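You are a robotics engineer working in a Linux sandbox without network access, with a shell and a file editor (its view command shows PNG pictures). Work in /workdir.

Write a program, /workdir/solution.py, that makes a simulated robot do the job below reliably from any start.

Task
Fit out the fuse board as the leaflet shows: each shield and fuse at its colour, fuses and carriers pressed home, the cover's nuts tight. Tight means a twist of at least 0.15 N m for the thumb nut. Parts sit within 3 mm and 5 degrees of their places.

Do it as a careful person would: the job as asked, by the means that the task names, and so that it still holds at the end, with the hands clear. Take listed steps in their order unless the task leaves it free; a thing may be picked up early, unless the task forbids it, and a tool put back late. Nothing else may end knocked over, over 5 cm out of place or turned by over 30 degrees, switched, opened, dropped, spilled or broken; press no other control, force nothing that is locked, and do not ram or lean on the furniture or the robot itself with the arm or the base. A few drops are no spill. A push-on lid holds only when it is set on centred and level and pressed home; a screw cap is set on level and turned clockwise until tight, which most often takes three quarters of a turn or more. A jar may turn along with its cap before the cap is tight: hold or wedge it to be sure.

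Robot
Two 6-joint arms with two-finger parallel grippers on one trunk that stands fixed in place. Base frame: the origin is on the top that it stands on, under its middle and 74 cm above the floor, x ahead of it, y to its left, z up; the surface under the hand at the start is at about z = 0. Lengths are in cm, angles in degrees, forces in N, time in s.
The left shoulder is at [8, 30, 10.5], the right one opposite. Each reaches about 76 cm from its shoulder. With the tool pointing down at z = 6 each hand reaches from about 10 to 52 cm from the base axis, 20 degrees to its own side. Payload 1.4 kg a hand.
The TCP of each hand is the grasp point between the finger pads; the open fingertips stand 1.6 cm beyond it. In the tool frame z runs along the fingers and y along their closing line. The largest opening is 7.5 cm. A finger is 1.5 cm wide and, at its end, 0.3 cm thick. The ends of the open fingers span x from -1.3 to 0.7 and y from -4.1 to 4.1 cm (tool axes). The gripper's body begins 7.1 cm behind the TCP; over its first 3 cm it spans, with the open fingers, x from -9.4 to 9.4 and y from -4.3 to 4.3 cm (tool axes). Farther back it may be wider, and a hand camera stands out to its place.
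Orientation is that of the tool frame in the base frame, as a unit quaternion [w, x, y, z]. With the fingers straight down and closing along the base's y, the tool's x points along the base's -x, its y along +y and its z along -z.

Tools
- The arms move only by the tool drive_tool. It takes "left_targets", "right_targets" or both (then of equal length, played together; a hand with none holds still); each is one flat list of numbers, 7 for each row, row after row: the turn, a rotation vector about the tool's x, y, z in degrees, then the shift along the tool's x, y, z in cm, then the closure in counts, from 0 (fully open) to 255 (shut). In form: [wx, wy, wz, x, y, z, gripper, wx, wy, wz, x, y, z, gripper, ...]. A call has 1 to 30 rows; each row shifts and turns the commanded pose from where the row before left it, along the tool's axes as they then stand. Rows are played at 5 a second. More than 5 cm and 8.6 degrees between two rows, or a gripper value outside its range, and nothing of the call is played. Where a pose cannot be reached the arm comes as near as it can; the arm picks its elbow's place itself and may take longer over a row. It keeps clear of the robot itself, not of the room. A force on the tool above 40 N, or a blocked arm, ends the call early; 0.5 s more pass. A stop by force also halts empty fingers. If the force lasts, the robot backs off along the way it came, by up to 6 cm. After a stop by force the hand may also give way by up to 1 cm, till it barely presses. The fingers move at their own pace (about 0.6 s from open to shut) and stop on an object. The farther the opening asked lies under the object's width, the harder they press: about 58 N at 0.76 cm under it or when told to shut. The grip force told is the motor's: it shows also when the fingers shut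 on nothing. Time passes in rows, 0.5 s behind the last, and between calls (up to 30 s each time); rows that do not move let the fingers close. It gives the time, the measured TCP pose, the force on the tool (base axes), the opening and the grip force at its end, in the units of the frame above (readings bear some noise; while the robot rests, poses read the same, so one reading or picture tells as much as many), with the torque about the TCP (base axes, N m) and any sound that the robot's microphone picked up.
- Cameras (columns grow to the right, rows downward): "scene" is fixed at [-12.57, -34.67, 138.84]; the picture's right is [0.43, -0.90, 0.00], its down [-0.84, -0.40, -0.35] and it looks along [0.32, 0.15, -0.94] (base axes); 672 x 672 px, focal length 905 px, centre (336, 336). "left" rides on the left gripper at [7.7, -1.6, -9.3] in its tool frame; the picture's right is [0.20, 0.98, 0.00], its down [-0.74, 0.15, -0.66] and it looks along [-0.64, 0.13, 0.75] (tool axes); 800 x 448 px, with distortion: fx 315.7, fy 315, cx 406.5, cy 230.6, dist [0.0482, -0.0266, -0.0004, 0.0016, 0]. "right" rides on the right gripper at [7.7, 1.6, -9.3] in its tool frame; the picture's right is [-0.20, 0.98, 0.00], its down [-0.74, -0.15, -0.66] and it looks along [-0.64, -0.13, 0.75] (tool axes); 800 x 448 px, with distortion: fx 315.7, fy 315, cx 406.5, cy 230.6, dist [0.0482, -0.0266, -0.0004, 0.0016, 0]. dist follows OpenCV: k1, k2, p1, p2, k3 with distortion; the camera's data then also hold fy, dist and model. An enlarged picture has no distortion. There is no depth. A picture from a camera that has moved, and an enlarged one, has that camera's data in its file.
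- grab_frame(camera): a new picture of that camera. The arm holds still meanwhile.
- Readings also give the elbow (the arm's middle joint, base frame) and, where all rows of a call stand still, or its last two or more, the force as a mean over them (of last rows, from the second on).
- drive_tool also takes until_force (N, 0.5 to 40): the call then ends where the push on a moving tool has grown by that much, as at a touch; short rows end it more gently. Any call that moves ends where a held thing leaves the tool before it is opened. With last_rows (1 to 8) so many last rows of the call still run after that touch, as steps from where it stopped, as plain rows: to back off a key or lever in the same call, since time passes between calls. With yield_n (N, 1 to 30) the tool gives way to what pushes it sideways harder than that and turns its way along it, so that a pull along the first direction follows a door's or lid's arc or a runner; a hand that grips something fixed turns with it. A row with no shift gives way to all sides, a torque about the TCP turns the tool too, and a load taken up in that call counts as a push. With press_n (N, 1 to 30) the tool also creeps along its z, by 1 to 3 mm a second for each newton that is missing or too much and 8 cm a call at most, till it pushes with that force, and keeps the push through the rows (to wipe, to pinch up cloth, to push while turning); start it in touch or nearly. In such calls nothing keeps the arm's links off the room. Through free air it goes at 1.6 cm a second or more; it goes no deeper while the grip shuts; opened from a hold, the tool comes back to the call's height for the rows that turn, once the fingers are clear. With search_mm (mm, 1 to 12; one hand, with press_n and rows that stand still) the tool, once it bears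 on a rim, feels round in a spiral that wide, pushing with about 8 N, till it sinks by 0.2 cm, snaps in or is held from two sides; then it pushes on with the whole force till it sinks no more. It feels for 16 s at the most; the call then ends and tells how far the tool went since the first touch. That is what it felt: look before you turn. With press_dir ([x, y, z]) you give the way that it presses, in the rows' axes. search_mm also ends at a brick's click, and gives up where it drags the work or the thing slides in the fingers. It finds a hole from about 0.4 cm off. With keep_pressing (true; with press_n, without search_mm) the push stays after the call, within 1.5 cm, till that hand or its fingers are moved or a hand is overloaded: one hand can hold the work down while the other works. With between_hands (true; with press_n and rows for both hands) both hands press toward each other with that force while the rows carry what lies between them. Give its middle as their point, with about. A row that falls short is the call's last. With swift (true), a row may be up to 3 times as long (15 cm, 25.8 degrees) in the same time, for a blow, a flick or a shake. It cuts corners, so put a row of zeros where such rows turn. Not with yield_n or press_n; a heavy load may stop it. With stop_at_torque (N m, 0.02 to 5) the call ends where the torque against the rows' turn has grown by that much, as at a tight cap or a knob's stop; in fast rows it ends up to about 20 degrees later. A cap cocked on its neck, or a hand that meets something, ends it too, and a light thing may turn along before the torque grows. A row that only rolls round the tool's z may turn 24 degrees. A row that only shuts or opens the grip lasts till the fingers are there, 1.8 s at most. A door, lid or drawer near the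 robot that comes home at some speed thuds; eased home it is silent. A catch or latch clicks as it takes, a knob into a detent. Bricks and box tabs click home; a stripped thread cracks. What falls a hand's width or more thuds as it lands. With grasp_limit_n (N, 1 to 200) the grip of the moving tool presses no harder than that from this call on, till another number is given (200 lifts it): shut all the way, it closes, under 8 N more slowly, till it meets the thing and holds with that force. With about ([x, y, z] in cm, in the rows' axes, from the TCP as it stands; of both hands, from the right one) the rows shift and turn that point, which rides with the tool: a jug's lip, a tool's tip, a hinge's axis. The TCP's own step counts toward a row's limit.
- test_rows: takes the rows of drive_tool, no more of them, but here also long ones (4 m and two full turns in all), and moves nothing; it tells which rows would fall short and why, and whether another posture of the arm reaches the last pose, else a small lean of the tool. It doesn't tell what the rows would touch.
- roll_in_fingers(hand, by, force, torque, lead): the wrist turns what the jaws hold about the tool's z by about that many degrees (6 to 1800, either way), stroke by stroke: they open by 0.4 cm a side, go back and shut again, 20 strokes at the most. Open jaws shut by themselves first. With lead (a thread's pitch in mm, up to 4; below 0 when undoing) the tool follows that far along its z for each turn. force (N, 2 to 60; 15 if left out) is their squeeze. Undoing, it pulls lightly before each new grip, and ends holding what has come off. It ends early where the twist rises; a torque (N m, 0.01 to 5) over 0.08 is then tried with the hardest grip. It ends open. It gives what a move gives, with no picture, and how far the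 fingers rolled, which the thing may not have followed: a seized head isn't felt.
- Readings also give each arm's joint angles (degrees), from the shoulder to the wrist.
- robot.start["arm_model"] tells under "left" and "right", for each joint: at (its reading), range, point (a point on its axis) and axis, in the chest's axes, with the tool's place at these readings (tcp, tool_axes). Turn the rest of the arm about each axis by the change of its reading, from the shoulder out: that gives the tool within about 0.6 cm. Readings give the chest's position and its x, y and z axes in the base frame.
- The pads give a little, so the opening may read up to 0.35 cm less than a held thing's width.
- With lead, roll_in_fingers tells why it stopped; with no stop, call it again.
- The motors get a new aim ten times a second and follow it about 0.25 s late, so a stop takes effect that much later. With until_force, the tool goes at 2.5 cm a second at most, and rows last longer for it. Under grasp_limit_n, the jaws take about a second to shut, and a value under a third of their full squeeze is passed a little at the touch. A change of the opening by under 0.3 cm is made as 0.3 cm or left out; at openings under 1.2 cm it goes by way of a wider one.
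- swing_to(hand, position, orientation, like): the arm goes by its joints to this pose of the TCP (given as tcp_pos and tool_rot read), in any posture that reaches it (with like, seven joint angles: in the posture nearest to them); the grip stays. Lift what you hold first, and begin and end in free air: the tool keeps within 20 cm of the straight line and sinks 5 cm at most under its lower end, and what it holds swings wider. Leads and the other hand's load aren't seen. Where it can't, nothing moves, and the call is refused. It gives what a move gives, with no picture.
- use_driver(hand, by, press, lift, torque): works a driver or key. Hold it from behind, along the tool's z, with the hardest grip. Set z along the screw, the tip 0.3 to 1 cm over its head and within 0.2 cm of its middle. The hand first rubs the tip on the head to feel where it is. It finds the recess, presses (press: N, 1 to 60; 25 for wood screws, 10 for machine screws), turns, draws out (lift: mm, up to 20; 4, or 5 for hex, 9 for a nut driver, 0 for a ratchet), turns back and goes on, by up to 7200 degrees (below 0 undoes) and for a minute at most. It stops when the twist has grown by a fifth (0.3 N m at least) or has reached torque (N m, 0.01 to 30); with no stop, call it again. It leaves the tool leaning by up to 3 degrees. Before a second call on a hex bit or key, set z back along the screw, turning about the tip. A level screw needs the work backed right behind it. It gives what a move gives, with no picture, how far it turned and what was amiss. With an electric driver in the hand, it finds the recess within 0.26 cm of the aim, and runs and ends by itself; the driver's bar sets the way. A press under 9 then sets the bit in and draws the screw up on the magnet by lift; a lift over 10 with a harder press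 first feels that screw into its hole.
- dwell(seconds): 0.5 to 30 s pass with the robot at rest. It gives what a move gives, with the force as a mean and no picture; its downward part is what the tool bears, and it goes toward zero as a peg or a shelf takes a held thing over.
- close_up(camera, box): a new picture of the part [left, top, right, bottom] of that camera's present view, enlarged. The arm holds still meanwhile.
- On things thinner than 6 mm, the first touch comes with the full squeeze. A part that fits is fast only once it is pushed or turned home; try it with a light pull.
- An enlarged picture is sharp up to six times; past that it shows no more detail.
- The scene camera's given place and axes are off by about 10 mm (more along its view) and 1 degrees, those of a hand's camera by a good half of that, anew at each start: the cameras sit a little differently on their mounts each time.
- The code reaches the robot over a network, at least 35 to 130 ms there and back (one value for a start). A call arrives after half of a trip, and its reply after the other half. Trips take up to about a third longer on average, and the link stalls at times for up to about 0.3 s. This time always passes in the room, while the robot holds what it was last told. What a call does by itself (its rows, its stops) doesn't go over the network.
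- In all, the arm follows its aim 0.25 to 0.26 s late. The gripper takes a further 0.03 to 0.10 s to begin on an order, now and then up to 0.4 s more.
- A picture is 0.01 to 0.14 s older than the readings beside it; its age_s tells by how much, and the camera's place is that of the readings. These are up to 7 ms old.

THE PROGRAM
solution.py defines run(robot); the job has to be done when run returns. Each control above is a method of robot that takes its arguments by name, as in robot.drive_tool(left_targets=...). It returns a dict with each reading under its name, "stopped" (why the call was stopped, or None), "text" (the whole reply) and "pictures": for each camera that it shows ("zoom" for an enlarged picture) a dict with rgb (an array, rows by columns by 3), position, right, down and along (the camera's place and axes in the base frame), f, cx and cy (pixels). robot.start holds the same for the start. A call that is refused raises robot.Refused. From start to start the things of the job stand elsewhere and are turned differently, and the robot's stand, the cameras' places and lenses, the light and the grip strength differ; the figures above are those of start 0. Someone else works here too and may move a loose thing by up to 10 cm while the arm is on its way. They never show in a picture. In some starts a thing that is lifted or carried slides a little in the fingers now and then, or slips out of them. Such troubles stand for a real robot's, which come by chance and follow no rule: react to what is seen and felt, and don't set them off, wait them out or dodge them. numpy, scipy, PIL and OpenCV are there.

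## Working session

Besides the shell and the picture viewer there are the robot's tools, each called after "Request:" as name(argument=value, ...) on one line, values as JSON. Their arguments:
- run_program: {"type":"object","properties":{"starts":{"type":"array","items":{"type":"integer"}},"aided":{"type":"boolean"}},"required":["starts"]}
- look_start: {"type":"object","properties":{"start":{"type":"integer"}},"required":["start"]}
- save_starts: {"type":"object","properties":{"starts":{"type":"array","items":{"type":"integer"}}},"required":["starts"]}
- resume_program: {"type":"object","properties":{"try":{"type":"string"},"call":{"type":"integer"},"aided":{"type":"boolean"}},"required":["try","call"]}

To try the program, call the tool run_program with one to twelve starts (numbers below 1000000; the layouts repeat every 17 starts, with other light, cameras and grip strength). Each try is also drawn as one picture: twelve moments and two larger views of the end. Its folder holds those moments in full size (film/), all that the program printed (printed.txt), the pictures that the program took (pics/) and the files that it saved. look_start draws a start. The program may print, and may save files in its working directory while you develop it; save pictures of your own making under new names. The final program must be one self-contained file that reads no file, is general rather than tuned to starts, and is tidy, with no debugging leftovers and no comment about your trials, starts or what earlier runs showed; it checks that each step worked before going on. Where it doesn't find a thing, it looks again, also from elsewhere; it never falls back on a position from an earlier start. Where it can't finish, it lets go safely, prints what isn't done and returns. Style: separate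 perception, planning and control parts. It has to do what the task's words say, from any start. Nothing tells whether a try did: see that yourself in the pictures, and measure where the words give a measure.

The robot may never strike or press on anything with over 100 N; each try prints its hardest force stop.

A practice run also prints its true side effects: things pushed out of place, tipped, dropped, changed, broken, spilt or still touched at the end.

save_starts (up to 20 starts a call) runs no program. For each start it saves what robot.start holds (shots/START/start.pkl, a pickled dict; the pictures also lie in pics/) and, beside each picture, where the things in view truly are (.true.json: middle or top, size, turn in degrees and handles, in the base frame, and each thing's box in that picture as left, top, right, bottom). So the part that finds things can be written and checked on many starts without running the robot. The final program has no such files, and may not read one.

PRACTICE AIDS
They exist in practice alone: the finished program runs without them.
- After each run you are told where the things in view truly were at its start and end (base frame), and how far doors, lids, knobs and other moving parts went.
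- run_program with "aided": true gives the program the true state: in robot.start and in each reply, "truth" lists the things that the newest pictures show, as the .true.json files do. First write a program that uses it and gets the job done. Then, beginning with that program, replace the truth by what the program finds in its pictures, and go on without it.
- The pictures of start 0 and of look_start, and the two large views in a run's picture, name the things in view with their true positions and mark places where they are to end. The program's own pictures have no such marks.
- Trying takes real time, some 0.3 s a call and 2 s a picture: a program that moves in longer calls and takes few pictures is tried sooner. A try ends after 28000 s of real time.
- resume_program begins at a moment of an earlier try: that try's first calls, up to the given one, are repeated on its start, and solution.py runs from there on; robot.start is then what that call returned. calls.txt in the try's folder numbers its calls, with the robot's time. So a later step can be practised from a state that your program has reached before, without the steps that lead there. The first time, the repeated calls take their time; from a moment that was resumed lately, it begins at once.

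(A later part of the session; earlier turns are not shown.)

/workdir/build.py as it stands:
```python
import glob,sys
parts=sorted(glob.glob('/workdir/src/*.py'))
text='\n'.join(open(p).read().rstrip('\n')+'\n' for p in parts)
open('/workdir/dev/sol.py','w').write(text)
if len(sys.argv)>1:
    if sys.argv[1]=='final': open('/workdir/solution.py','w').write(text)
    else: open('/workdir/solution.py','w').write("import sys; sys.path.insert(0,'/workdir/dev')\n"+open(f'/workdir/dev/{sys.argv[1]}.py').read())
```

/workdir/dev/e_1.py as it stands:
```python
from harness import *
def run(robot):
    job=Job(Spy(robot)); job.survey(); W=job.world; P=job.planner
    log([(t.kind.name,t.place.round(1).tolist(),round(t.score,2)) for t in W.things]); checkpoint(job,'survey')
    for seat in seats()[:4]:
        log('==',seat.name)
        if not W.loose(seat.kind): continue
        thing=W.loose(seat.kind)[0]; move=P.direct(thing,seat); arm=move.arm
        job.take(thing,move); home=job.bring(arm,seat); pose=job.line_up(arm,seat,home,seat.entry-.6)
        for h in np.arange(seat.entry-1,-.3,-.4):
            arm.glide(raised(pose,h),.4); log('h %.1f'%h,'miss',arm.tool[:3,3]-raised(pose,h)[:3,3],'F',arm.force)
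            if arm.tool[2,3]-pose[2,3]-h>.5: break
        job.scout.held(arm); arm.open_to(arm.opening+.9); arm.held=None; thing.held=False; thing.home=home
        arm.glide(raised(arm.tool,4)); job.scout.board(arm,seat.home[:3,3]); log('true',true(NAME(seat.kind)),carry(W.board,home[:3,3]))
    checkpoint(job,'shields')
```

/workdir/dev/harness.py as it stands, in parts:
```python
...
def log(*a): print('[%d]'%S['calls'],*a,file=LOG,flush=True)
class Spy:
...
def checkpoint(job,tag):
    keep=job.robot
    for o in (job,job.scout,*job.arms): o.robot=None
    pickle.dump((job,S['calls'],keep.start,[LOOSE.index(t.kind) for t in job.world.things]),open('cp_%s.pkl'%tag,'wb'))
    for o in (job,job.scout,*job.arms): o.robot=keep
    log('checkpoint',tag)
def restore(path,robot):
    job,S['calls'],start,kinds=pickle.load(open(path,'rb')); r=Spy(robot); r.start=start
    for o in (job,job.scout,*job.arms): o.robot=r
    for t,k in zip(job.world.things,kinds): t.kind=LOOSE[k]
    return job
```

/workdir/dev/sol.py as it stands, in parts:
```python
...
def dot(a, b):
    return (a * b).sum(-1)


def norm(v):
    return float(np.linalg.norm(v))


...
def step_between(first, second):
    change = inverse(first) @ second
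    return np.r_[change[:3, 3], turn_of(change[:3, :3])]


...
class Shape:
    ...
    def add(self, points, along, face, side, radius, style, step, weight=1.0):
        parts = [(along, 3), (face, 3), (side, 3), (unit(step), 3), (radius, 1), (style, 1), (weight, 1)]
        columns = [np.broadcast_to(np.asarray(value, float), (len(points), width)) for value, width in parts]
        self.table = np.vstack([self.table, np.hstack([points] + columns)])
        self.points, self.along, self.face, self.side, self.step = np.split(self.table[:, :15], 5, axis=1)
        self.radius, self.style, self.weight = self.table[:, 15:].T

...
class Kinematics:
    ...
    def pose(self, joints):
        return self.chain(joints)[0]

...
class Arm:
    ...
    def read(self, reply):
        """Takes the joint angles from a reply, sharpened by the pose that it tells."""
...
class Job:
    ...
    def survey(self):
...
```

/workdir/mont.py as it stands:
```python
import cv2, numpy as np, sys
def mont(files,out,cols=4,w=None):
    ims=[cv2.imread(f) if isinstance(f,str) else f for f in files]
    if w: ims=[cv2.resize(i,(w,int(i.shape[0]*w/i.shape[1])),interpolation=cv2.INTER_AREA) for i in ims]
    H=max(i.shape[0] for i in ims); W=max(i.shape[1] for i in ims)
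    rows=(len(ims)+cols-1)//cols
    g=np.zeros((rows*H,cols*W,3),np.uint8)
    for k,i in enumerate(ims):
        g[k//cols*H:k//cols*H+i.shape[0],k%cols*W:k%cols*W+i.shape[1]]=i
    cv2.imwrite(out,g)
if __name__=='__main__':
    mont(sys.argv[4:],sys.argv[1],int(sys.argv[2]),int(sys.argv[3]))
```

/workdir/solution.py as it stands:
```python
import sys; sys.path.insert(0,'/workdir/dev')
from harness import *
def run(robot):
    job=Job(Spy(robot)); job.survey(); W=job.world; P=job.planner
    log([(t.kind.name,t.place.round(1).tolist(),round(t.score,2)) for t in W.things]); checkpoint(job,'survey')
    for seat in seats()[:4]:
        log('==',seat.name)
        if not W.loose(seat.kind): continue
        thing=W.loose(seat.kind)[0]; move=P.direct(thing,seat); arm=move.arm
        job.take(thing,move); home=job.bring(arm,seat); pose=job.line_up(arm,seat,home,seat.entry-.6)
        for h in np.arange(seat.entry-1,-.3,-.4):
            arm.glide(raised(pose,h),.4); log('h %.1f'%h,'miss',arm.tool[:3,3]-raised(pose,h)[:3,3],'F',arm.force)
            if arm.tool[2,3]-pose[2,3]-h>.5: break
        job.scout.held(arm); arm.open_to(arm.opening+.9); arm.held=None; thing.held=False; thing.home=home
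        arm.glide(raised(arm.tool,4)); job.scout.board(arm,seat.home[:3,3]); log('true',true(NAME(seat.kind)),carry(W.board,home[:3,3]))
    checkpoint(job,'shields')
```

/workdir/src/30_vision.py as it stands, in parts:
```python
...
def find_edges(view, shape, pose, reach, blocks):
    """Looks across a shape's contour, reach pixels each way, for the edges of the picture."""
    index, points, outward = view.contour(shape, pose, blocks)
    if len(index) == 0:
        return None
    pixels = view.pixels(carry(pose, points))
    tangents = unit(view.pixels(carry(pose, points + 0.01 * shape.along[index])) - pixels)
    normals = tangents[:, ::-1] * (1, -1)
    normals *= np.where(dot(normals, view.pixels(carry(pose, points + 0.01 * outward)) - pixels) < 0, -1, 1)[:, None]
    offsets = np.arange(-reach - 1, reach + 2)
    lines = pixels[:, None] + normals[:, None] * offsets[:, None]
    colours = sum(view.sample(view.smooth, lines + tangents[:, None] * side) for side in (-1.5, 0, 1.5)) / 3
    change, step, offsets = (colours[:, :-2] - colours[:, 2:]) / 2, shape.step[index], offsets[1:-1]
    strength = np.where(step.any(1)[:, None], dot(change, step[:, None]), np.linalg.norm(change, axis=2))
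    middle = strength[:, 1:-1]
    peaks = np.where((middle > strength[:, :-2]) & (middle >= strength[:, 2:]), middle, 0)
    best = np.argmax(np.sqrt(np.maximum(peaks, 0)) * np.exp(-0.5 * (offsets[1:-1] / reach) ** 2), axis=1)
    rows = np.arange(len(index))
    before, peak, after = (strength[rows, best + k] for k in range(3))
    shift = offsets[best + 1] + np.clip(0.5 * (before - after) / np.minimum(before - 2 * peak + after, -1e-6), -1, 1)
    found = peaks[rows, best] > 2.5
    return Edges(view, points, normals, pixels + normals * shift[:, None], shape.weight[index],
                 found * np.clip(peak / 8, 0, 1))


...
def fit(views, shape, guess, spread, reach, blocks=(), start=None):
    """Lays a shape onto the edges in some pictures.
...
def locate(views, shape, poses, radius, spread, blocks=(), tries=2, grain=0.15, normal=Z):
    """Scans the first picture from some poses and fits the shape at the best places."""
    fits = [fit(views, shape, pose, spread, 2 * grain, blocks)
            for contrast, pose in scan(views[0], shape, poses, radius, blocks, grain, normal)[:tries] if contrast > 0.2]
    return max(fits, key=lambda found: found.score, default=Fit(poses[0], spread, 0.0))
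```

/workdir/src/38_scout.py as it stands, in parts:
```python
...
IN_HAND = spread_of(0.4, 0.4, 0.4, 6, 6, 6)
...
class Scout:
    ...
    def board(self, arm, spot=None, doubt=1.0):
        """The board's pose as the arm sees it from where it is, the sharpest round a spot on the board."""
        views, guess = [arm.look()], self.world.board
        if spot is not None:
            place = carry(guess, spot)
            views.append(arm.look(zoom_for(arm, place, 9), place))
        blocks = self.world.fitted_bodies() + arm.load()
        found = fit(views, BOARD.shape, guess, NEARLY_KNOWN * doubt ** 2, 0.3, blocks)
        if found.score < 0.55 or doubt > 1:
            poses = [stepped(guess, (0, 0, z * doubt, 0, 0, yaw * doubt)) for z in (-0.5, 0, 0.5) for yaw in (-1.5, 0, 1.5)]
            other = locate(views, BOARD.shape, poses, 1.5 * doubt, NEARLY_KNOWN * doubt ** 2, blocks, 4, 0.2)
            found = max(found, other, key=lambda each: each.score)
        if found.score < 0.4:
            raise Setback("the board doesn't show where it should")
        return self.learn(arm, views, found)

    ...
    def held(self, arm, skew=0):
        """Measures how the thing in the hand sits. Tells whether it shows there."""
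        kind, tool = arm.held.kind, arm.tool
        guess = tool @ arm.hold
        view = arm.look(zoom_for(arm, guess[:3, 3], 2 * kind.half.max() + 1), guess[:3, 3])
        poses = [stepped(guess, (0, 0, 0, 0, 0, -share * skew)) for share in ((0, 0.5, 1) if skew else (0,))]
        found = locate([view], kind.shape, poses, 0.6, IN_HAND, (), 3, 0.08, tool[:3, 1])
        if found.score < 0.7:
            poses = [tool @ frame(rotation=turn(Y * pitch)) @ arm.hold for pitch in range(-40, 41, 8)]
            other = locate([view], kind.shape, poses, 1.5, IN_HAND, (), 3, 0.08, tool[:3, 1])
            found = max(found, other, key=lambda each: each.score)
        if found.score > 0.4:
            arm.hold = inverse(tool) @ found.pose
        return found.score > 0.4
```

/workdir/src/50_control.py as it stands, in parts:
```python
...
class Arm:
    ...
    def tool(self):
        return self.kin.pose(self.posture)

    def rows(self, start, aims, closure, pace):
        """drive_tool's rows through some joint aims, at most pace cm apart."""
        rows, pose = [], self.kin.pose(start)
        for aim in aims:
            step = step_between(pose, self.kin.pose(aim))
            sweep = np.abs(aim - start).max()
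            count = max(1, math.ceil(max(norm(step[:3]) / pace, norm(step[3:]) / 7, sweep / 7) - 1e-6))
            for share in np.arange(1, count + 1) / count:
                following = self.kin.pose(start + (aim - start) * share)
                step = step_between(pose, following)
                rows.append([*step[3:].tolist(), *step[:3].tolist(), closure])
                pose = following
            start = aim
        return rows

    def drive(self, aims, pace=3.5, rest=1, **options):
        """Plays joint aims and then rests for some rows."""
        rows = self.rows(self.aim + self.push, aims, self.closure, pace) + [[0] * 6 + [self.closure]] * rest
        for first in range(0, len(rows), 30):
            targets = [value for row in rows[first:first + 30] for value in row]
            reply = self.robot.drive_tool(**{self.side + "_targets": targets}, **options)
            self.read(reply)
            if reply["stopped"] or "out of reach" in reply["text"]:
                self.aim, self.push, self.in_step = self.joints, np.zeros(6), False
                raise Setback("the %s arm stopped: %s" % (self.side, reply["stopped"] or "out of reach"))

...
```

Request:
run_program(starts=[30], aided=true)

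```text
start 30: the program crashed; ended at 9 s after 8 calls; force stops 0; side effects: none; picture: runs/013_start30/film.png
truly, at the start (base frame, cm): white fuse shield middle [34.3, -2.3, 0.5], turned 114.0 degrees; blue fuse shield middle [38.8, -13.6, 0.5], turned -92.0 degrees; red fuse shield middle [44.2, 5.6, 0.5], turned -83.0 degrees; green fuse shield middle [43.0, -3.3, 0.5], turned 97.0 degrees; fuse cover middle [34.9, -62.8, 2.6], turned -91.0 degrees; white cartridge fuse middle [41.7, -8.2, 0.3], turned 40.0 degrees; blue cartridge fuse middle [11.5, -7.9, 0.5], turned 126.0 degrees; red cartridge fuse middle [21.2, 8.4, 0.6], turned 73.0 degrees; green cartridge fuse middle [31.4, -8.0, 0.8], turned -23.0 degrees; fuse carrier middle [12.4, -43.4, 1.6], turned -162.0 degrees; fuse carrier middle [17.8, -54.8, 1.6], turned -13.0 degrees; fuse carrier middle [24.3, -58.7, 1.6], turned -12.0 degrees; fuse carrier middle [26.5, -73.0, 1.6], turned 113.0 degrees; thumb nut middle [33.1, 22.3, 0.7], turned 140.0 degrees; thumb nut middle [18.4, 13.0, 0.7], turned 28.0 degrees; fuse board leaflet middle [58.6, -38.3, 13.3], turned -107.0 degrees
truly, at the end (base frame, cm): white fuse shield middle [34.3, -2.3, 0.5], turned 114.0 degrees; blue fuse shield middle [38.8, -13.6, 0.5], turned -92.0 degrees; red fuse shield middle [44.2, 5.6, 0.5], turned -83.0 degrees; green fuse shield middle [43.0, -3.3, 0.5], turned 97.0 degrees; fuse cover middle [34.9, -62.8, 2.6], turned -91.0 degrees; white cartridge fuse middle [41.7, -8.2, 0.3], turned 40.0 degrees; blue cartridge fuse middle [11.5, -7.9, 0.5], turned 126.0 degrees; red cartridge fuse middle [21.2, 8.4, 0.6], turned 73.0 degrees; green cartridge fuse middle [31.4, -8.0, 0.8],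 turned -23.0 degrees; fuse carrier middle [12.4, -43.4, 1.6], turned -162.0 degrees; fuse carrier middle [17.8, -54.8, 1.6], turned -13.0 degrees; fuse carrier middle [24.3, -58.7, 1.6], turned -12.0 degrees; fuse carrier middle [26.5, -73.0, 1.6], turned 113.0 degrees; thumb nut middle [33.1, 22.3, 0.7], turned 140.0 degrees; thumb nut middle [18.4, 13.0, 0.7], turned 28.0 degrees; fuse board leaflet middle [58.6, -38.3, 13.3], turned -107.0 degrees
Traceback (most recent call last):
  File "solution.py", line 4, in run
    job=Job(Spy(robot)); job.survey(); W=job.world; P=job.planner
                         ~~~~~~~~~~^^
  File "/workdir/dev/sol.py", line 1615, in survey
    self.scout.fingers(arm)
    ~~~~~~~~~~~~~~~~~~^^^^^
  File "/workdir/dev/sol.py", line 1077, in fingers
    mount, score = find_mount(shots, arm.nominal_mount)
                   ~~~~~~~~~~^^^^^^^^^^^^^^^^^^^^^^^^^^
  File "/workdir/dev/sol.py", line 729, in find_mount
    tool, spread, score, _ = fit([view], finger_shape(opening), tool, spread, 0.12, start=start)
    ^^^^^^^^^^^^^^^^^^^^^^
ValueError: not enough values to unpack (expected 4, got 3)
```

```bash
cd /workdir; sed -i 's/tool, spread, score, _ = fit/tool, spread, score = fit/' src/32_calibration.py; python3 build.py e_1; python3 -m pyflakes dev/sol.py 2>&1 | head; cat > lint.py <<'E'
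import ast,builtins,sys
src=open('/workdir/dev/sol.py').read(); t=ast.parse(src)
top=set(dir(builtins))
def names(n):
    out=set()
    for x in ast.walk(n):
        if isinstance(x,ast.Name) and isinstance(x.ctx,ast.Store): out.add(x.id)
        elif isinstance(x,ast.arg): out.add(x.arg)
        elif isinstance(x,(ast.FunctionDef,ast.ClassDef)): out.add(x.name)
        elif isinstance(x,ast.ExceptHandler) and x.name: out.add(x.name)
        elif isinstance(x,ast.alias): out.add((x.asname or x.name).split('.')[0])
    return out
defs=set()
for n in t.body:
    if isinstance(n,(ast.FunctionDef,ast.ClassDef)): defs.add(n.name)
    else: defs|=names(n)
top|=defs
fns=[f for n in t.body for f in ([n] if isinstance(n,ast.FunctionDef) else [m for m in n.body if isinstance(m,ast.FunctionDef)] if isinstance(n,ast.ClassDef) else [])]
for f in fns:
    loc=names(f); loads={x.id for x in ast.walk(f) if isinstance(x,ast.Name) and isinstance(x.ctx,ast.Load)}
    for u in loads-loc-top: print('undefined',u,'in',f.name)
    if len(sys.argv)>1:
        for u in {x.id for x in ast.walk(f) if isinstance(x,ast.Name) and isinstance(x.ctx,ast.Store)}|{a.arg for a in f.args.args}:
            if u not in loads and u not in('_','self','cls'): print('unused local',u,'in',f.name)
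attrs={x.attr for x in ast.walk(t) if isinstance(x,ast.Attribute) and isinstance(x.ctx,ast.Load)}; loads={x.id for x in ast.walk(t) if isinstance(x,ast.Name) and isinstance(x.ctx,ast.Load)}
if len(sys.argv)>1:
    print('unused:',[n for n in defs|{f.name for f in fns}|{x.attr for x in ast.walk(t) if isinstance(x,ast.Attribute)} if n not in attrs|loads and not n.startswith('__')])
    print('long lines:',[i+1 for i,l in enumerate(src.split('\n')) if len(l)>120])
E
python3 lint.py
```

```text
python3.13: No module named pyflakes
```

Request:
run_program(starts=[30], aided=true)

```text
start 30: the program crashed; ended at 51 s after 41 calls; force stops 0; side effects: fuse shield is still touched; picture: runs/014_start30/film.png
truly, at the start (base frame, cm): white fuse shield middle [34.3, -2.3, 0.5], turned 114.0 degrees; blue fuse shield middle [38.8, -13.6, 0.5], turned -92.0 degrees; red fuse shield middle [44.2, 5.6, 0.5], turned -83.0 degrees; green fuse shield middle [43.0, -3.3, 0.5], turned 97.0 degrees; fuse cover middle [34.9, -62.8, 2.6], turned -91.0 degrees; white cartridge fuse middle [41.7, -8.2, 0.3], turned 40.0 degrees; blue cartridge fuse middle [11.5, -7.9, 0.5], turned 126.0 degrees; red cartridge fuse middle [21.2, 8.4, 0.6], turned 73.0 degrees; green cartridge fuse middle [31.4, -8.0, 0.8], turned -23.0 degrees; fuse carrier middle [12.4, -43.4, 1.6], turned -162.0 degrees; fuse carrier middle [17.8, -54.8, 1.6], turned -13.0 degrees; fuse carrier middle [24.3, -58.7, 1.6], turned -12.0 degrees; fuse carrier middle [26.5, -73.0, 1.6], turned 113.0 degrees; thumb nut middle [33.1, 22.3, 0.7], turned 140.0 degrees; thumb nut middle [18.4, 13.0, 0.7], turned 28.0 degrees; fuse board leaflet middle [58.6, -38.3, 13.3], turned -107.0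 degrees
truly, at the end (base frame, cm): white fuse shield middle [34.3, -2.5, 2.7], turned 114.0 degrees; blue fuse shield middle [38.8, -13.6, 0.5], turned -92.0 degrees; red fuse shield middle [44.2, 5.6, 0.5], turned -83.0 degrees; green fuse shield middle [43.0, -3.3, 0.5], turned 97.0 degrees; fuse cover middle [34.9, -62.8, 2.6], turned -91.0 degrees; white cartridge fuse middle [41.7, -8.2, 0.3], turned 40.0 degrees; blue cartridge fuse middle [11.5, -7.9, 0.5], turned 126.0 degrees; red cartridge fuse middle [21.2, 8.4, 0.6], turned 73.0 degrees; green cartridge fuse middle [31.4, -8.0, 0.8], turned -23.0 degrees; fuse carrier middle [12.4, -43.4, 1.6], turned -162.0 degrees; fuse carrier middle [17.8, -54.8, 1.6], turned -13.0 degrees; fuse carrier middle [24.3, -58.7, 1.6], turned -12.0 degrees; fuse carrier middle [26.5, -73.0, 1.6], turned 113.0 degrees; thumb nut middle [33.1, 22.3, 0.7], turned 140.0 degrees; thumb nut middle [18.4, 13.0, 0.7], turned 28.0 degrees; fuse rest middle [17.0, -7.1, 1.2], turned -121.0 degrees
Traceback (most recent call last):
  File "solution.py", line 10, in run
    job.take(thing,move); home=job.bring(arm,seat); pose=job.line_up(arm,seat,home,seat.entry-.6)
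                               ~~~~~~~~~^^^^^^^^^^
  File "/workdir/dev/sol.py", line 1667, in bring
    self.travel(arm, arm.kin.solve(raised(home @ levelled(seat.kind, grip), seat.entry + 0.6)))
    ~~~~~~~~~~~^^^^^^^^^^^^^^^^^^^^^^^^^^^^^^^^^^^^^^^^^^^^^^^^^^^^^^^^^^^^^^^^^^^^^^^^^^^^^^^^
  File "/workdir/dev/sol.py", line 1608, in travel
    for posture in self.planner.route(arm, goal):
                   ~~~~~~~~~~~~~~~~~~^^^^^^^^^^^
  File "/workdir/dev/sol.py", line 1404, in route
    raise Setback("no clear way for the %s arm" % arm.side)
sol.Setback: no clear way for the right arm
```

```bash
cd /workdir; cat runs/014_start30/log.txt; ls runs/014_start30/; tail -3 runs/014_start30/calls.txt | cut -c1-150; python3 mont.py v/a.png 3 600 runs/014_start30/dbg/*
```

```text
[28]    board r 0.88 [ 31.63 -30.6   -0.5 ] slope 3.0 yaw -88.1 off [ 0.   -0.01  0.05 -0.01 -0.05  0.03] B [ 32.8  -29.21 -88.18]
[30]    board r 0.87 [ 32.82 -29.02   0.03] slope 0.3 yaw -88.0 off [-0.03 -0.    0.03 -0.11  0.16  0.1 ] B [ 32.5  -29.3  -88.96]
[30] [('rest', [16.6, -6.7, 0.9], np.float64(0.97)), ('cover', [35.0, -61.7, 3.4], np.float64(0.9)), ('carrier', [63.1, 50.0, 1.6], np.float64(0.72)), ('white shield', [33.8, -1.6, 0.2], np.float64(0.96)), ('blue shield', [38.6, -12.7, -0.0], np.float64(0.97)), ('red shield', [43.8, 6.6, -0.2], np.float64(0.95)), ('green shield', [42.7, -2.3, -0.0], np.float64(0.97)), ('nut', [32.0, 22.9, 0.9], np.float64(0.55)), ('white fuse', [41.4, -7.3, -0.2], np.float64(0.87)), ('blue fuse', [11.3, -7.4, -0.6], np.float64(0.89)), ('red fuse', [20.8, 9.2, -0.4], np.float64(0.89)), ('green fuse', [31.5, -7.2, -0.5], np.float64(0.91))]
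[30] checkpoint survey
[30] == white shield
[33]    thing r 0.97 [34.2  -1.79  0.5 ] slope 0.5 yaw 115.5 
[35]    thing r 0.97 [34.19 -1.72  0.55] slope 0.3 yaw 115.5 
[41]    held r 0.61 [34.31 -2.11  2.23] slope 29.9 yaw 115.2 grip [ -0.62  -0.01   1.5    0.21 -29.76  -0.14] w 5.24
calls.txt
cp_survey.pkl
dbg
film
film.png
log.txt
pics
printed.txt
solution.py
39 49.7 s drive_tool
40 51.3 s drive_tool
41 51.4 s close_up
```

View /workdir/v/a.png

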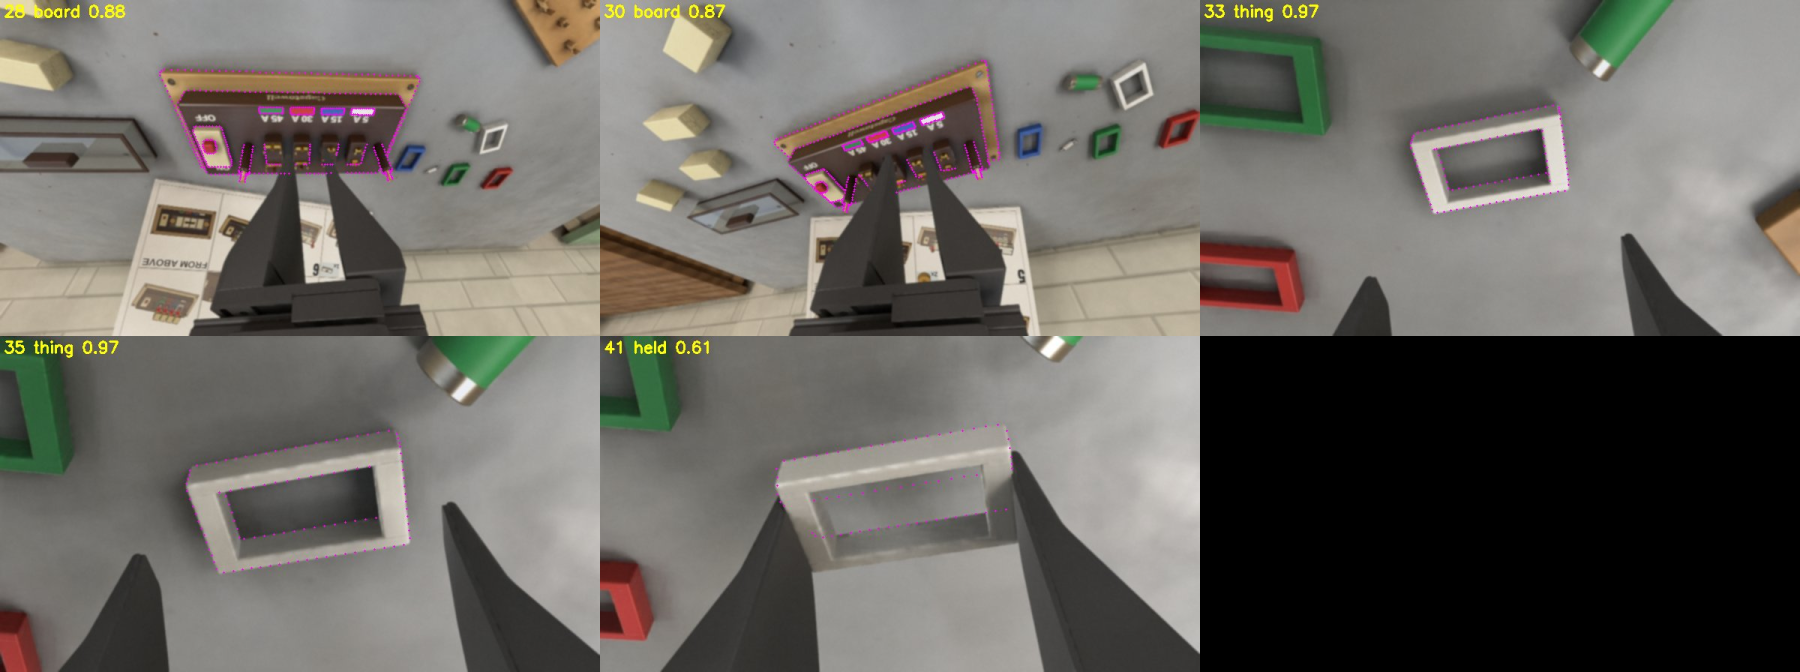

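```bash
cd /workdir; python3 - <<'E'
p='/workdir/src/30_vision.py'; s=open(p).read()
s=s.replace("""    strength = np.where(step.any(1)[:, None], dot(change, step[:, None]), np.linalg.norm(change, axis=2))
""","""    strength = np.where(step.any(1)[:, None], dot(change, step[:, None]), np.linalg.norm(change, axis=2))
    shaded = (step.min(1) > 0.55)[:, None]    # in shade, white may be darker than what lies behind it
    strength = np.maximum(strength, -0.7 * strength * shaded)
""")
open(p,'w').write(s)
p='/workdir/src/38_scout.py'; s=open(p).read()
s=s.replace("""        found = locate([view], kind.shape, poses, 0.6, IN_HAND, (), 3, 0.08, tool[:3, 1])
        if found.score < 0.7:
""","""        found = max((fit([view], kind.shape, pose, IN_HAND, reach) for pose in poses for reach in (0.12, 0.3)),
                    key=lambda each: each.score)
        if found.score < 0.8:
""")
s=s.replace("""            found = max(found, other, key=lambda each: each.score)
        if found.score > 0.4:""","""            found = other if other.score > found.score + 0.1 else found
        if found.score > 0.4:""")
open(p,'w').write(s)
p='/workdir/dev/e_1.py'; s=open(p).read()
s=s.replace("job=Job(Spy(robot)); job.survey(); W","job=restore('/workdir/runs/014_start30/cp_survey.pkl',robot); W").replace("; checkpoint(job,'survey')","").replace("    log([(t","    #log([(t")
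open(p,'w').write(s)
E
python3 build.py e_1
```

```text
(no output)
```

Request:
resume_program(try="014_start30", call=30, aided=true)

```text
start 30: the program crashed; ended at 44 s after 12 calls; force stops 0; side effects: fuse shield is still touched; picture: runs/015_start30/film.png
truly, at the start (base frame, cm): white fuse shield middle [34.3, -2.3, 0.5], turned 114.0 degrees; blue fuse shield middle [38.8, -13.6, 0.5], turned -92.0 degrees; red fuse shield middle [44.2, 5.6, 0.5], turned -83.0 degrees; green fuse shield middle [43.0, -3.3, 0.5], turned 97.0 degrees; fuse cover middle [34.9, -62.8, 2.6], turned -91.0 degrees; white cartridge fuse middle [41.7, -8.2, 0.3], turned 40.0 degrees; blue cartridge fuse middle [11.5, -7.9, 0.5], turned 126.0 degrees; red cartridge fuse middle [21.2, 8.4, 0.6], turned 73.0 degrees; green cartridge fuse middle [31.4, -8.0, 0.8], turned -23.0 degrees; fuse carrier middle [12.4, -43.4, 1.6], turned -162.0 degrees; fuse carrier middle [17.8, -54.8, 1.6], turned -13.0 degrees; fuse carrier middle [24.3, -58.7, 1.6], turned -12.0 degrees; fuse carrier middle [26.5, -73.0, 1.6], turned 113.0 degrees; thumb nut middle [33.1, 22.3, 0.7], turned 140.0 degrees; thumb nut middle [18.4, 13.0, 0.7], turned 28.0 degrees; fuse board leaflet middle [58.6, -38.3, 13.3], turned -107.0 degrees
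truly, at the end (base frame, cm): white fuse shield middle [34.3, -2.4, 2.5], turned 115.0 degrees; blue fuse shield middle [38.8, -13.6, 0.5], turned -92.0 degrees; red fuse shield middle [44.2, 5.6, 0.5], turned -83.0 degrees; green fuse shield middle [43.0, -3.3, 0.5], turned 97.0 degrees; fuse cover middle [34.9, -62.8, 2.6], turned -91.0 degrees; white cartridge fuse middle [41.7, -8.2, 0.3], turned 40.0 degrees; blue cartridge fuse middle [11.5, -7.9, 0.5], turned 126.0 degrees; red cartridge fuse middle [21.2, 8.4, 0.6], turned 73.0 degrees; green cartridge fuse middle [31.4, -8.0, 0.8], turned -23.0 degrees; fuse carrier middle [12.4, -43.4, 1.6], turned -162.0 degrees; fuse carrier middle [17.8, -54.8, 1.6], turned -13.0 degrees; fuse carrier middle [24.3, -58.7, 1.6], turned -12.0 degrees; fuse carrier middle [26.5, -73.0, 1.6], turned 113.0 degrees; thumb nut middle [33.1, 22.3, 0.7], turned 140.0 degrees; thumb nut middle [18.4, 13.0, 0.7], turned 28.0 degrees; fuse rest middle [17.0, -7.1, 1.2], turned -121.0 degrees
Traceback (most recent call last):
  File "solution.py", line 10, in run
    job.take(thing,move); home=job.bring(arm,seat); pose=job.line_up(arm,seat,home,seat.entry-.6)
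                               ~~~~~~~~~^^^^^^^^^^
  File "/workdir/dev/sol.py", line 1670, in bring
    self.travel(arm, arm.kin.solve(raised(home @ levelled(seat.kind, grip), seat.entry + 0.6)))
    ~~~~~~~~~~~^^^^^^^^^^^^^^^^^^^^^^^^^^^^^^^^^^^^^^^^^^^^^^^^^^^^^^^^^^^^^^^^^^^^^^^^^^^^^^^^
  File "/workdir/dev/sol.py", line 1612, in travel
    arm.follow([posture], 2.5 if arm.held else 3.5)
    ~~~~~~~~~~^^^^^^^^^^^^^^^^^^^^^^^^^^^^^^^^^^^^^
  File "/workdir/dev/sol.py", line 1500, in follow
    self.drive(aims, pace, rest, **options)
    ~~~~~~~~~~^^^^^^^^^^^^^^^^^^^^^^^^^^^^^
  File "/workdir/dev/sol.py", line 1470, in drive
    reply = self.robot.drive_tool(**{self.side + "_targets": targets}, **options)
  File "/workdir/dev/harness.py", line 12, in g
    o=f(**k); S['calls']+=1; S['last']=o
Refused: row 1 steps farther than a row can; nothing moved
```

```bash
cd /workdir; python3 - <<'E'
p='/workdir/src/50_control.py'; s=open(p).read()
a=s.index("    def rows(self"); b=s.index("    def drive(self")
s=s[:a]+'''    def rows(self, start, aims, pace):
        """drive_tool's rows through some joint aims, at most pace cm and 7.5 degrees apart."""
        rows = []
        for first, second in zip([start] + aims, aims):
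            for count in itertools.count(1 + int(np.abs(second - first).max() / 7.5)):
                poses = [self.kin.pose(joints) for joints in np.linspace(first, second, count + 1)]
                steps = [step_between(*pair) for pair in zip(poses, poses[1:])]
                if all(norm(step[:3]) <= pace and norm(step[3:]) <= 7.5 for step in steps):
                    break
            rows += [[*step[3:].tolist(), *step[:3].tolist(), self.closure] for step in steps]
        return rows

'''+s[b:]
s=s.replace("self.rows(self.aim + self.push, aims, self.closure, pace)","self.rows(self.aim + self.push, aims, pace)")
open(p,'w').write(s)
p='/workdir/build.py'; s=open(p).read()
s=s.replace(""".py').read())""",""".py').read()+'''
_run=run
def run(robot):
    import traceback
    try: _run(robot)
    except Exception as e:
        print('CRASH',repr(e),[(f.name,f.lineno) for f in traceback.extract_tb(e.__traceback__)[-4:]])
''')""")
open(p,'w').write(s)
E
python3 build.py e_1; python3 lint.py; cat runs/015_start30/log.txt
```

```text
[30] == white shield
[33]    thing r 0.95 [34.2  -1.77  0.5 ] slope 0.4 yaw 115.5 
[35]    thing r 0.97 [34.21 -1.75  0.55] slope 0.3 yaw 115.4 
[41]    held r 0.96 [34.19 -1.83  2.45] slope 0.2 yaw 115.2 grip [-0.09 -0.01  1.28 -0.34  0.28  0.17] w 5.21
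```

Request:
resume_program(try="014_start30", call=30, aided=true)

```text
start 30: the program ran to its end; ended at 231 s after 200 calls; force stops 0; side effects: none; picture: runs/016_start30/film.png
truly, at the start (base frame, cm): white fuse shield middle [34.3, -2.3, 0.5], turned 114.0 degrees; blue fuse shield middle [38.8, -13.6, 0.5], turned -92.0 degrees; red fuse shield middle [44.2, 5.6, 0.5], turned -83.0 degrees; green fuse shield middle [43.0, -3.3, 0.5], turned 97.0 degrees; fuse cover middle [34.9, -62.8, 2.6], turned -91.0 degrees; white cartridge fuse middle [41.7, -8.2, 0.3], turned 40.0 degrees; blue cartridge fuse middle [11.5, -7.9, 0.5], turned 126.0 degrees; red cartridge fuse middle [21.2, 8.4, 0.6], turned 73.0 degrees; green cartridge fuse middle [31.4, -8.0, 0.8], turned -23.0 degrees; fuse carrier middle [12.4, -43.4, 1.6], turned -162.0 degrees; fuse carrier middle [17.8, -54.8, 1.6], turned -13.0 degrees; fuse carrier middle [24.3, -58.7, 1.6], turned -12.0 degrees; fuse carrier middle [26.5, -73.0, 1.6], turned 113.0 degrees; thumb nut middle [33.1, 22.3, 0.7], turned 140.0 degrees; thumb nut middle [18.4, 13.0, 0.7], turned 28.0 degrees; fuse board leaflet middle [58.6, -38.3, 13.3], turned -107.0 degrees
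truly, at the end (base frame, cm): white fuse shield middle [32.6, -24.9, 4.7], turned -90.0 degrees; blue fuse shield middle [32.4, -28.3, 4.7], turned 90.0 degrees; red fuse shield middle [32.6, -31.7, 4.7], turned -90.0 degrees; green fuse shield middle [32.5, -35.1, 4.7], turned -90.0 degrees; fuse cover middle [34.9, -62.8, 2.6], turned -91.0 degrees; white cartridge fuse middle [41.7, -8.2, 0.3], turned 40.0 degrees; blue cartridge fuse middle [11.5, -7.9, 0.5], turned 126.0 degrees; red cartridge fuse middle [21.2, 8.4, 0.6], turned 73.0 degrees; green cartridge fuse middle [31.4, -8.0, 0.8], turned -23.0 degrees; fuse carrier middle [12.4, -43.4, 1.6], turned -162.0 degrees; fuse carrier middle [17.8, -54.8, 1.6], turned -13.0 degrees; fuse carrier middle [24.3, -58.7, 1.6], turned -12.0 degrees; fuse carrier middle [26.5, -73.0, 1.6], turned 113.0 degrees; thumb nut middle [33.1, 22.3, 0.7], turned 140.0 degrees; thumb nut middle [18.4, 13.0, 0.7], turned 28.0 degrees; fuse board leaflet middle [58.6, -38.3, 13.3], turned -107.0 degrees
```

```bash
cd /workdir; cat runs/016_start30/log.txt | cut -c1-170
```

```text
[30] == white shield
[33]    thing r 0.95 [34.21 -1.78  0.5 ] slope 0.4 yaw 115.4 
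[35]    thing r 0.96 [34.21 -1.74  0.52] slope 0.3 yaw 115.4 
[41]    held r 0.92 [34.25 -1.95  2.49] slope 0.4 yaw 114.4 grip [ 0.16 -0.02  1.2  -0.39 -0.17 -0.63] w 5.24
[47]    board r 0.72 [ 32.51 -29.17   0.  ] slope 0.3 yaw -89.3 off [-0.05 -0.01  0.   -0.14  0.06 -0.  ] B [ 32.62 -29.25 -88.28]
[48]    held r 0.91 [ 32.38 -24.33   8.88] slope 0.6 yaw -87.9 grip [ 0.19 -0.01  1.16  0.14 -0.23 -0.21] w 5.24
[55]    board r 0.73 [ 32.64 -29.12   0.04] slope 0.3 yaw -88.2 off [-0.06  0.    0.03  0.04  0.21  0.04] B [ 32.59 -29.29 -88.19]
[56]    held r 0.92 [ 32.45 -24.1    7.73] slope 0.0 yaw -88.3 grip [ 0.19 -0.01  1.16  0.14 -0.3  -0.23] w 5.24
[63]    board r 0.70 [ 32.58 -29.29  -0.03] slope 0.2 yaw -88.2 off [ 0.    0.   -0.02 -0.12  0.04  0.01] B [ 32.6  -29.3  -88.22]
[64]    held r 0.90 [ 32.43 -24.17   7.82] slope 0.4 yaw -88.2 grip [ 0.19 -0.01  1.16  0.15 -0.29 -0.25] w 5.24
[71]    board r 0.66 [ 32.58 -29.29  -0.01] slope 0.2 yaw -88.3 off [-0.   -0.01 -0.   -0.09  0.05 -0.03] B [ 32.61 -29.31 -88.24]
[72]    held r 0.87 [ 32.48 -24.14   7.63] slope 0.2 yaw -88.5 grip [ 0.19 -0.01  1.16  0.14 -0.26 -0.27] w 5.24
[78] h 2.8 miss [-0.08 -0.03 -0.01] F [0.  0.8 0.8]
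[79] h 2.4 miss [ 0.02 -0.05  0.01] F [-0.7 -1.1  0.7]
[80] h 2.0 miss [ 0.07 -0.05  0.09] F [0.2 0.5 0.8]
[81] h 1.6 miss [-0.01 -0.02  0.02] F [-0.7 -1.   0.9]
[82] h 1.2 miss [-0.01 -0.02 -0.04] F [-0.5 -0.4  0.1]
[83] h 0.8 miss [ 0.03 -0.01  0.07] F [ 0.1 -0.4  1.9]
[84] h 0.4 miss [ 0.05 -0.03  0.04] F [1.  0.5 1. ]
[85] h 0.0 miss [ 0.06 -0.03  0.08] F [-1.2 -0.5  2.8]
[86]    held r 0.52 [ 32.52 -24.25   4.57] slope 0.1 yaw -88.2 grip [ 0.18 -0.01  1.18  0.23 -0.06 -0.18] w 5.24
[90]    board r 0.75 [ 32.61 -29.23   0.06] slope 0.4 yaw -88.3 off [-0.05 -0.01  0.04  0.16  0.24 -0.04] B [ 32.61 -29.32 -88.25]
[90] true [([32.6, -24.9, 4.7], -90.0, [2.9, 5.3, 1.0])] [ 32.46 -24.22   4.5 ]
[90] == blue shield
[96]    thing r 0.97 [ 39.02 -13.02   0.34] slope 0.5 yaw 89.4 
[98]    thing r 0.96 [ 38.95 -13.07   0.4 ] slope 0.4 yaw 89.5 
[104]    held r 0.96 [ 38.9  -13.12   2.43] slope 0.6 yaw 88.7 grip [ 0.02 -0.01  1.18 -0.72  0.2  -0.71] w 5.24
[112]    board r 0.75 [ 32.47 -29.42  -0.01] slope 0.3 yaw -88.2 off [ 0.05 -0.03 -0.    0.01 -0.2  -0.02] B [ 32.48 -29.31 -88.33]
[113]    held r 0.97 [ 32.37 -27.5    8.7 ] slope 1.7 yaw -87.5 grip [ 0.12 -0.    1.27  0.    1.72 -0.14] w 5.24
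[120]    board r 0.73 [ 32.38 -29.29  -0.  ] slope 0.1 yaw -88.3 off [-0.01 -0.05  0.01  0.03 -0.06 -0.02] B [ 32.5  -29.33 -88.58]
[121]    held r 0.97 [ 32.47 -27.56   7.76] slope 0.3 yaw -88.8 grip [ 0.12  0.    1.27  0.02  1.54 -0.2 ] w 5.24
[128]    board r 0.74 [ 32.49 -29.34   0.01] slope 0.2 yaw -88.5 off [ 0.   -0.01  0.    0.01 -0.18  0.07] B [ 32.49 -29.33 -88.6 ]
[129]    held r 0.97 [ 32.45 -27.67   7.79] slope 0.5 yaw -88.6 grip [ 0.12 -0.    1.28 -0.06  1.71 -0.24] w 5.24
[136]    board r 0.73 [ 32.42 -29.36  -0.02] slope 0.1 yaw -88.7 off [ 0.02 -0.04 -0.01  0.02 -0.12 -0.03] B [ 32.49 -29.31 -88.63]
[137]    held r 0.97 [ 32.49 -27.61   7.75] slope 0.2 yaw -88.7 grip [ 0.12  0.    1.27  0.05  1.59 -0.18] w 5.24
[139] h 2.8 miss [-0.09 -0.02 -0.13] F [0.5 0.2 0.2]
[140] h 2.4 miss [-0.03  0.02  0.03] F [ 0.8 -1.   0.8]
[141] h 2.0 miss [-0.06  0.01 -0.01] F [-0.4  0.6  0.3]
[142] h 1.6 miss [ 0.02 -0.02 -0.01] F [-0.3 -0.7  1.5]
[143] h 1.2 miss [ 0.02  0.03 -0.1 ] F [ 0.6 -0.4  0.1]
[144] h 0.8 miss [-0.02  0.01  0.03] F [-0.3  0.5  0.3]
[145] h 0.4 miss [ 0.01  0.02 -0.01] F [0.5 1.3 0.1]
[146] h 0.0 miss [-0.02  0.04  0.08] F [0.1 0.1 2.8]
[147]    held r 0.58 [ 32.38 -27.63   4.53] slope 0.8 yaw -89.0 grip [ 0.08 -0.    1.32 -0.34  2.03 -0.47] w 5.24
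[151]    board r 0.76 [ 32.44 -29.31  -0.03] slope 0.1 yaw -88.7 off [-0.   -0.03 -0.02  0.03 -0.05 -0.05] B [ 32.49 -29.31 -88.69]
[151] true [([32.4, -28.3, 4.7], 90.0, [2.9, 5.3, 1.0])] [ 32.45 -27.61   4.5 ]
[151] == red shield
[155]    thing r 0.97 [44.21  6.29  0.59] slope 1.1 yaw 98.1 
[157]    thing r 0.96 [44.07  6.22  0.45] slope 0.5 yaw 98.3 
[159]    thing r 0.96 [44.02  6.16  0.47] slope 0.4 yaw 98.4 
[161]    thing r 0.96 [43.98  6.22  0.48] slope 0.4 yaw 98.5 
[167]    held r 0.97 [44.04  6.38  2.76] slope 1.3 yaw 97.9 grip [ -0.56  -0.01   1.38  -0.68 -19.61  -0.65] w 5.21
[171]    board r 0.77 [ 32.46 -29.42  -0.08] slope 0.2 yaw -88.7 off [ 0.09  0.05 -0.07 -0.    0.03 -0.03] B [ 32.33 -29.31 -88.95]
[172]    held r 0.95 [ 32.32 -30.99   8.89] slope 0.6 yaw 92.0 grip [ -0.5   -0.01   1.34  -0.17 -19.83  -0.1 ] w 5.21
[179]    board r 0.83 [ 32.35 -29.4   -0.02] slope 0.1 yaw -88.9 off [ 0.05  0.01 -0.02  0.06 -0.02  0.06] B [ 32.32 -29.33 -88.99]
[180]    held r 0.95 [ 32.36 -31.05   7.67] slope 0.2 yaw 91.1 grip [ -0.5   -0.01   1.34  -0.16 -19.77  -0.1 ] w 5.21
[181] h 2.8 miss [ 0.07  0.05 -0.1 ] F [ 0.6 -0.2  0.9]
[182] h 2.4 miss [ 0.07 -0.01  0.06] F [ 1.4 -0.1  0.6]
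[183] h 2.0 miss [ 0.04 -0.01 -0.08] F [-0.2 -0.2  1.5]
[184] h 1.6 miss [ 0.06  0.01 -0.02] F [-0.5 -0.6  0.1]
[185] h 1.2 miss [-0.02  0.03 -0.04] F [ 0.2 -0.4  1.1]
[186] h 0.8 miss [-0.01  0.02 -0.11] F [ 0.  -1.4  0. ]
[187] h 0.4 miss [ 0.07  0.04 -0.15] F [-0.1 -0.2  0.6]
[188] h 0.0 miss [0.06 0.01 0.04] F [1.6 0.  0.4]
[189]    held r 0.25 [ 32.39 -31.08   4.52] slope 0.5 yaw 91.7 grip [ -0.5   -0.01   1.34  -0.16 -19.77  -0.1 ] w 5.21
[193]    board r 0.76 [ 32.31 -29.4   -0.07] slope 0.1 yaw -89.0 off [ 0.05 -0.   -0.05 -0.05  0.05 -0.01] B [ 32.31 -29.34 -89.01]
[193] true [([32.6, -31.7, 4.7], -90.0, [2.9, 5.3, 1.0])] [ 32.34 -31.04   4.5 ]
[193] == green shield
[197]    thing r 0.94 [42.87 -2.67  0.46] slope 1.0 yaw 97.9 
[199]    thing r 0.92 [42.82 -2.75  0.49] slope 0.5 yaw 98.4 
[205]    held r 0.97 [42.95 -2.67  2.47] slope 0.7 yaw 98.2 grip [ 0.02 -0.    1.58 -0.39 -0.01 -0.33] w 5.21
[209]    board r 0.78 [ 32.17 -29.21   0.03] slope 0.2 yaw -88.9 off [-0.06 -0.03  0.03  0.03 -0.26 -0.03] B [ 32.34 -29.33 -89.11]
[210]    held r 0.97 [ 32.39 -34.54   8.84] slope 0.5 yaw -88.9 grip [ 0.03  0.01  1.56 -0.16 -0.13 -0.13] w 5.21
[216]    board r 0.75 [ 32.3  -29.27   0.02] slope 0.3 yaw -89.1 off [-0.04 -0.02  0.01  0.02 -0.31  0.02] B [ 32.37 -29.33 -89.17]
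[217]    held r 0.97 [ 32.42 -34.37   7.78] slope 0.2 yaw -89.1 grip [ 0.05  0.01  1.54  0.01 -0.12 -0.01] w 5.21
[218] h 2.8 miss [-0.05  0.   -0.27] F [-0.8  0.   0. ]
[219] h 2.4 miss [-0.06 -0.01  0.02] F [ 1.5 -0.5  0.1]
[220] h 2.0 miss [ 0.02  0.04 -0.01] F [-0.2 -0.6  1.3]
[221] h 1.6 miss [-0.01 -0.01 -0.08] F [-1.1 -0.5  1.8]
[222] h 1.2 miss [-0.1  -0.01 -0.14] F [-0.9 -0.7  0.1]
[223] h 0.8 miss [-0.    0.03 -0.06] F [-0.4 -0.4  0.9]
[224] h 0.4 miss [-0.08  0.   -0.04] F [ 0.9 -1.2 -0.1]
[225] h 0.0 miss [-0.04  0.06  0.  ] F [ 0.  -0.1  2.4]
[226]    held r 0.48 [ 32.37 -34.36   4.64] slope 5.3 yaw -89.5 grip [ 0.12 -0.    1.44 -0.74  4.84 -0.42] w 5.21
[230]    board r 0.79 [ 32.27 -29.31  -0.04] slope 0.4 yaw -89.2 off [-0.02 -0.05 -0.03 -0.06 -0.32 -0.05] B [ 32.39 -29.32 -89.21]
[230] true [([32.5, -35.1, 4.7], -90.0, [2.9, 5.3, 1.0])] [ 32.46 -34.42   4.5 ]
[230] checkpoint shields
```

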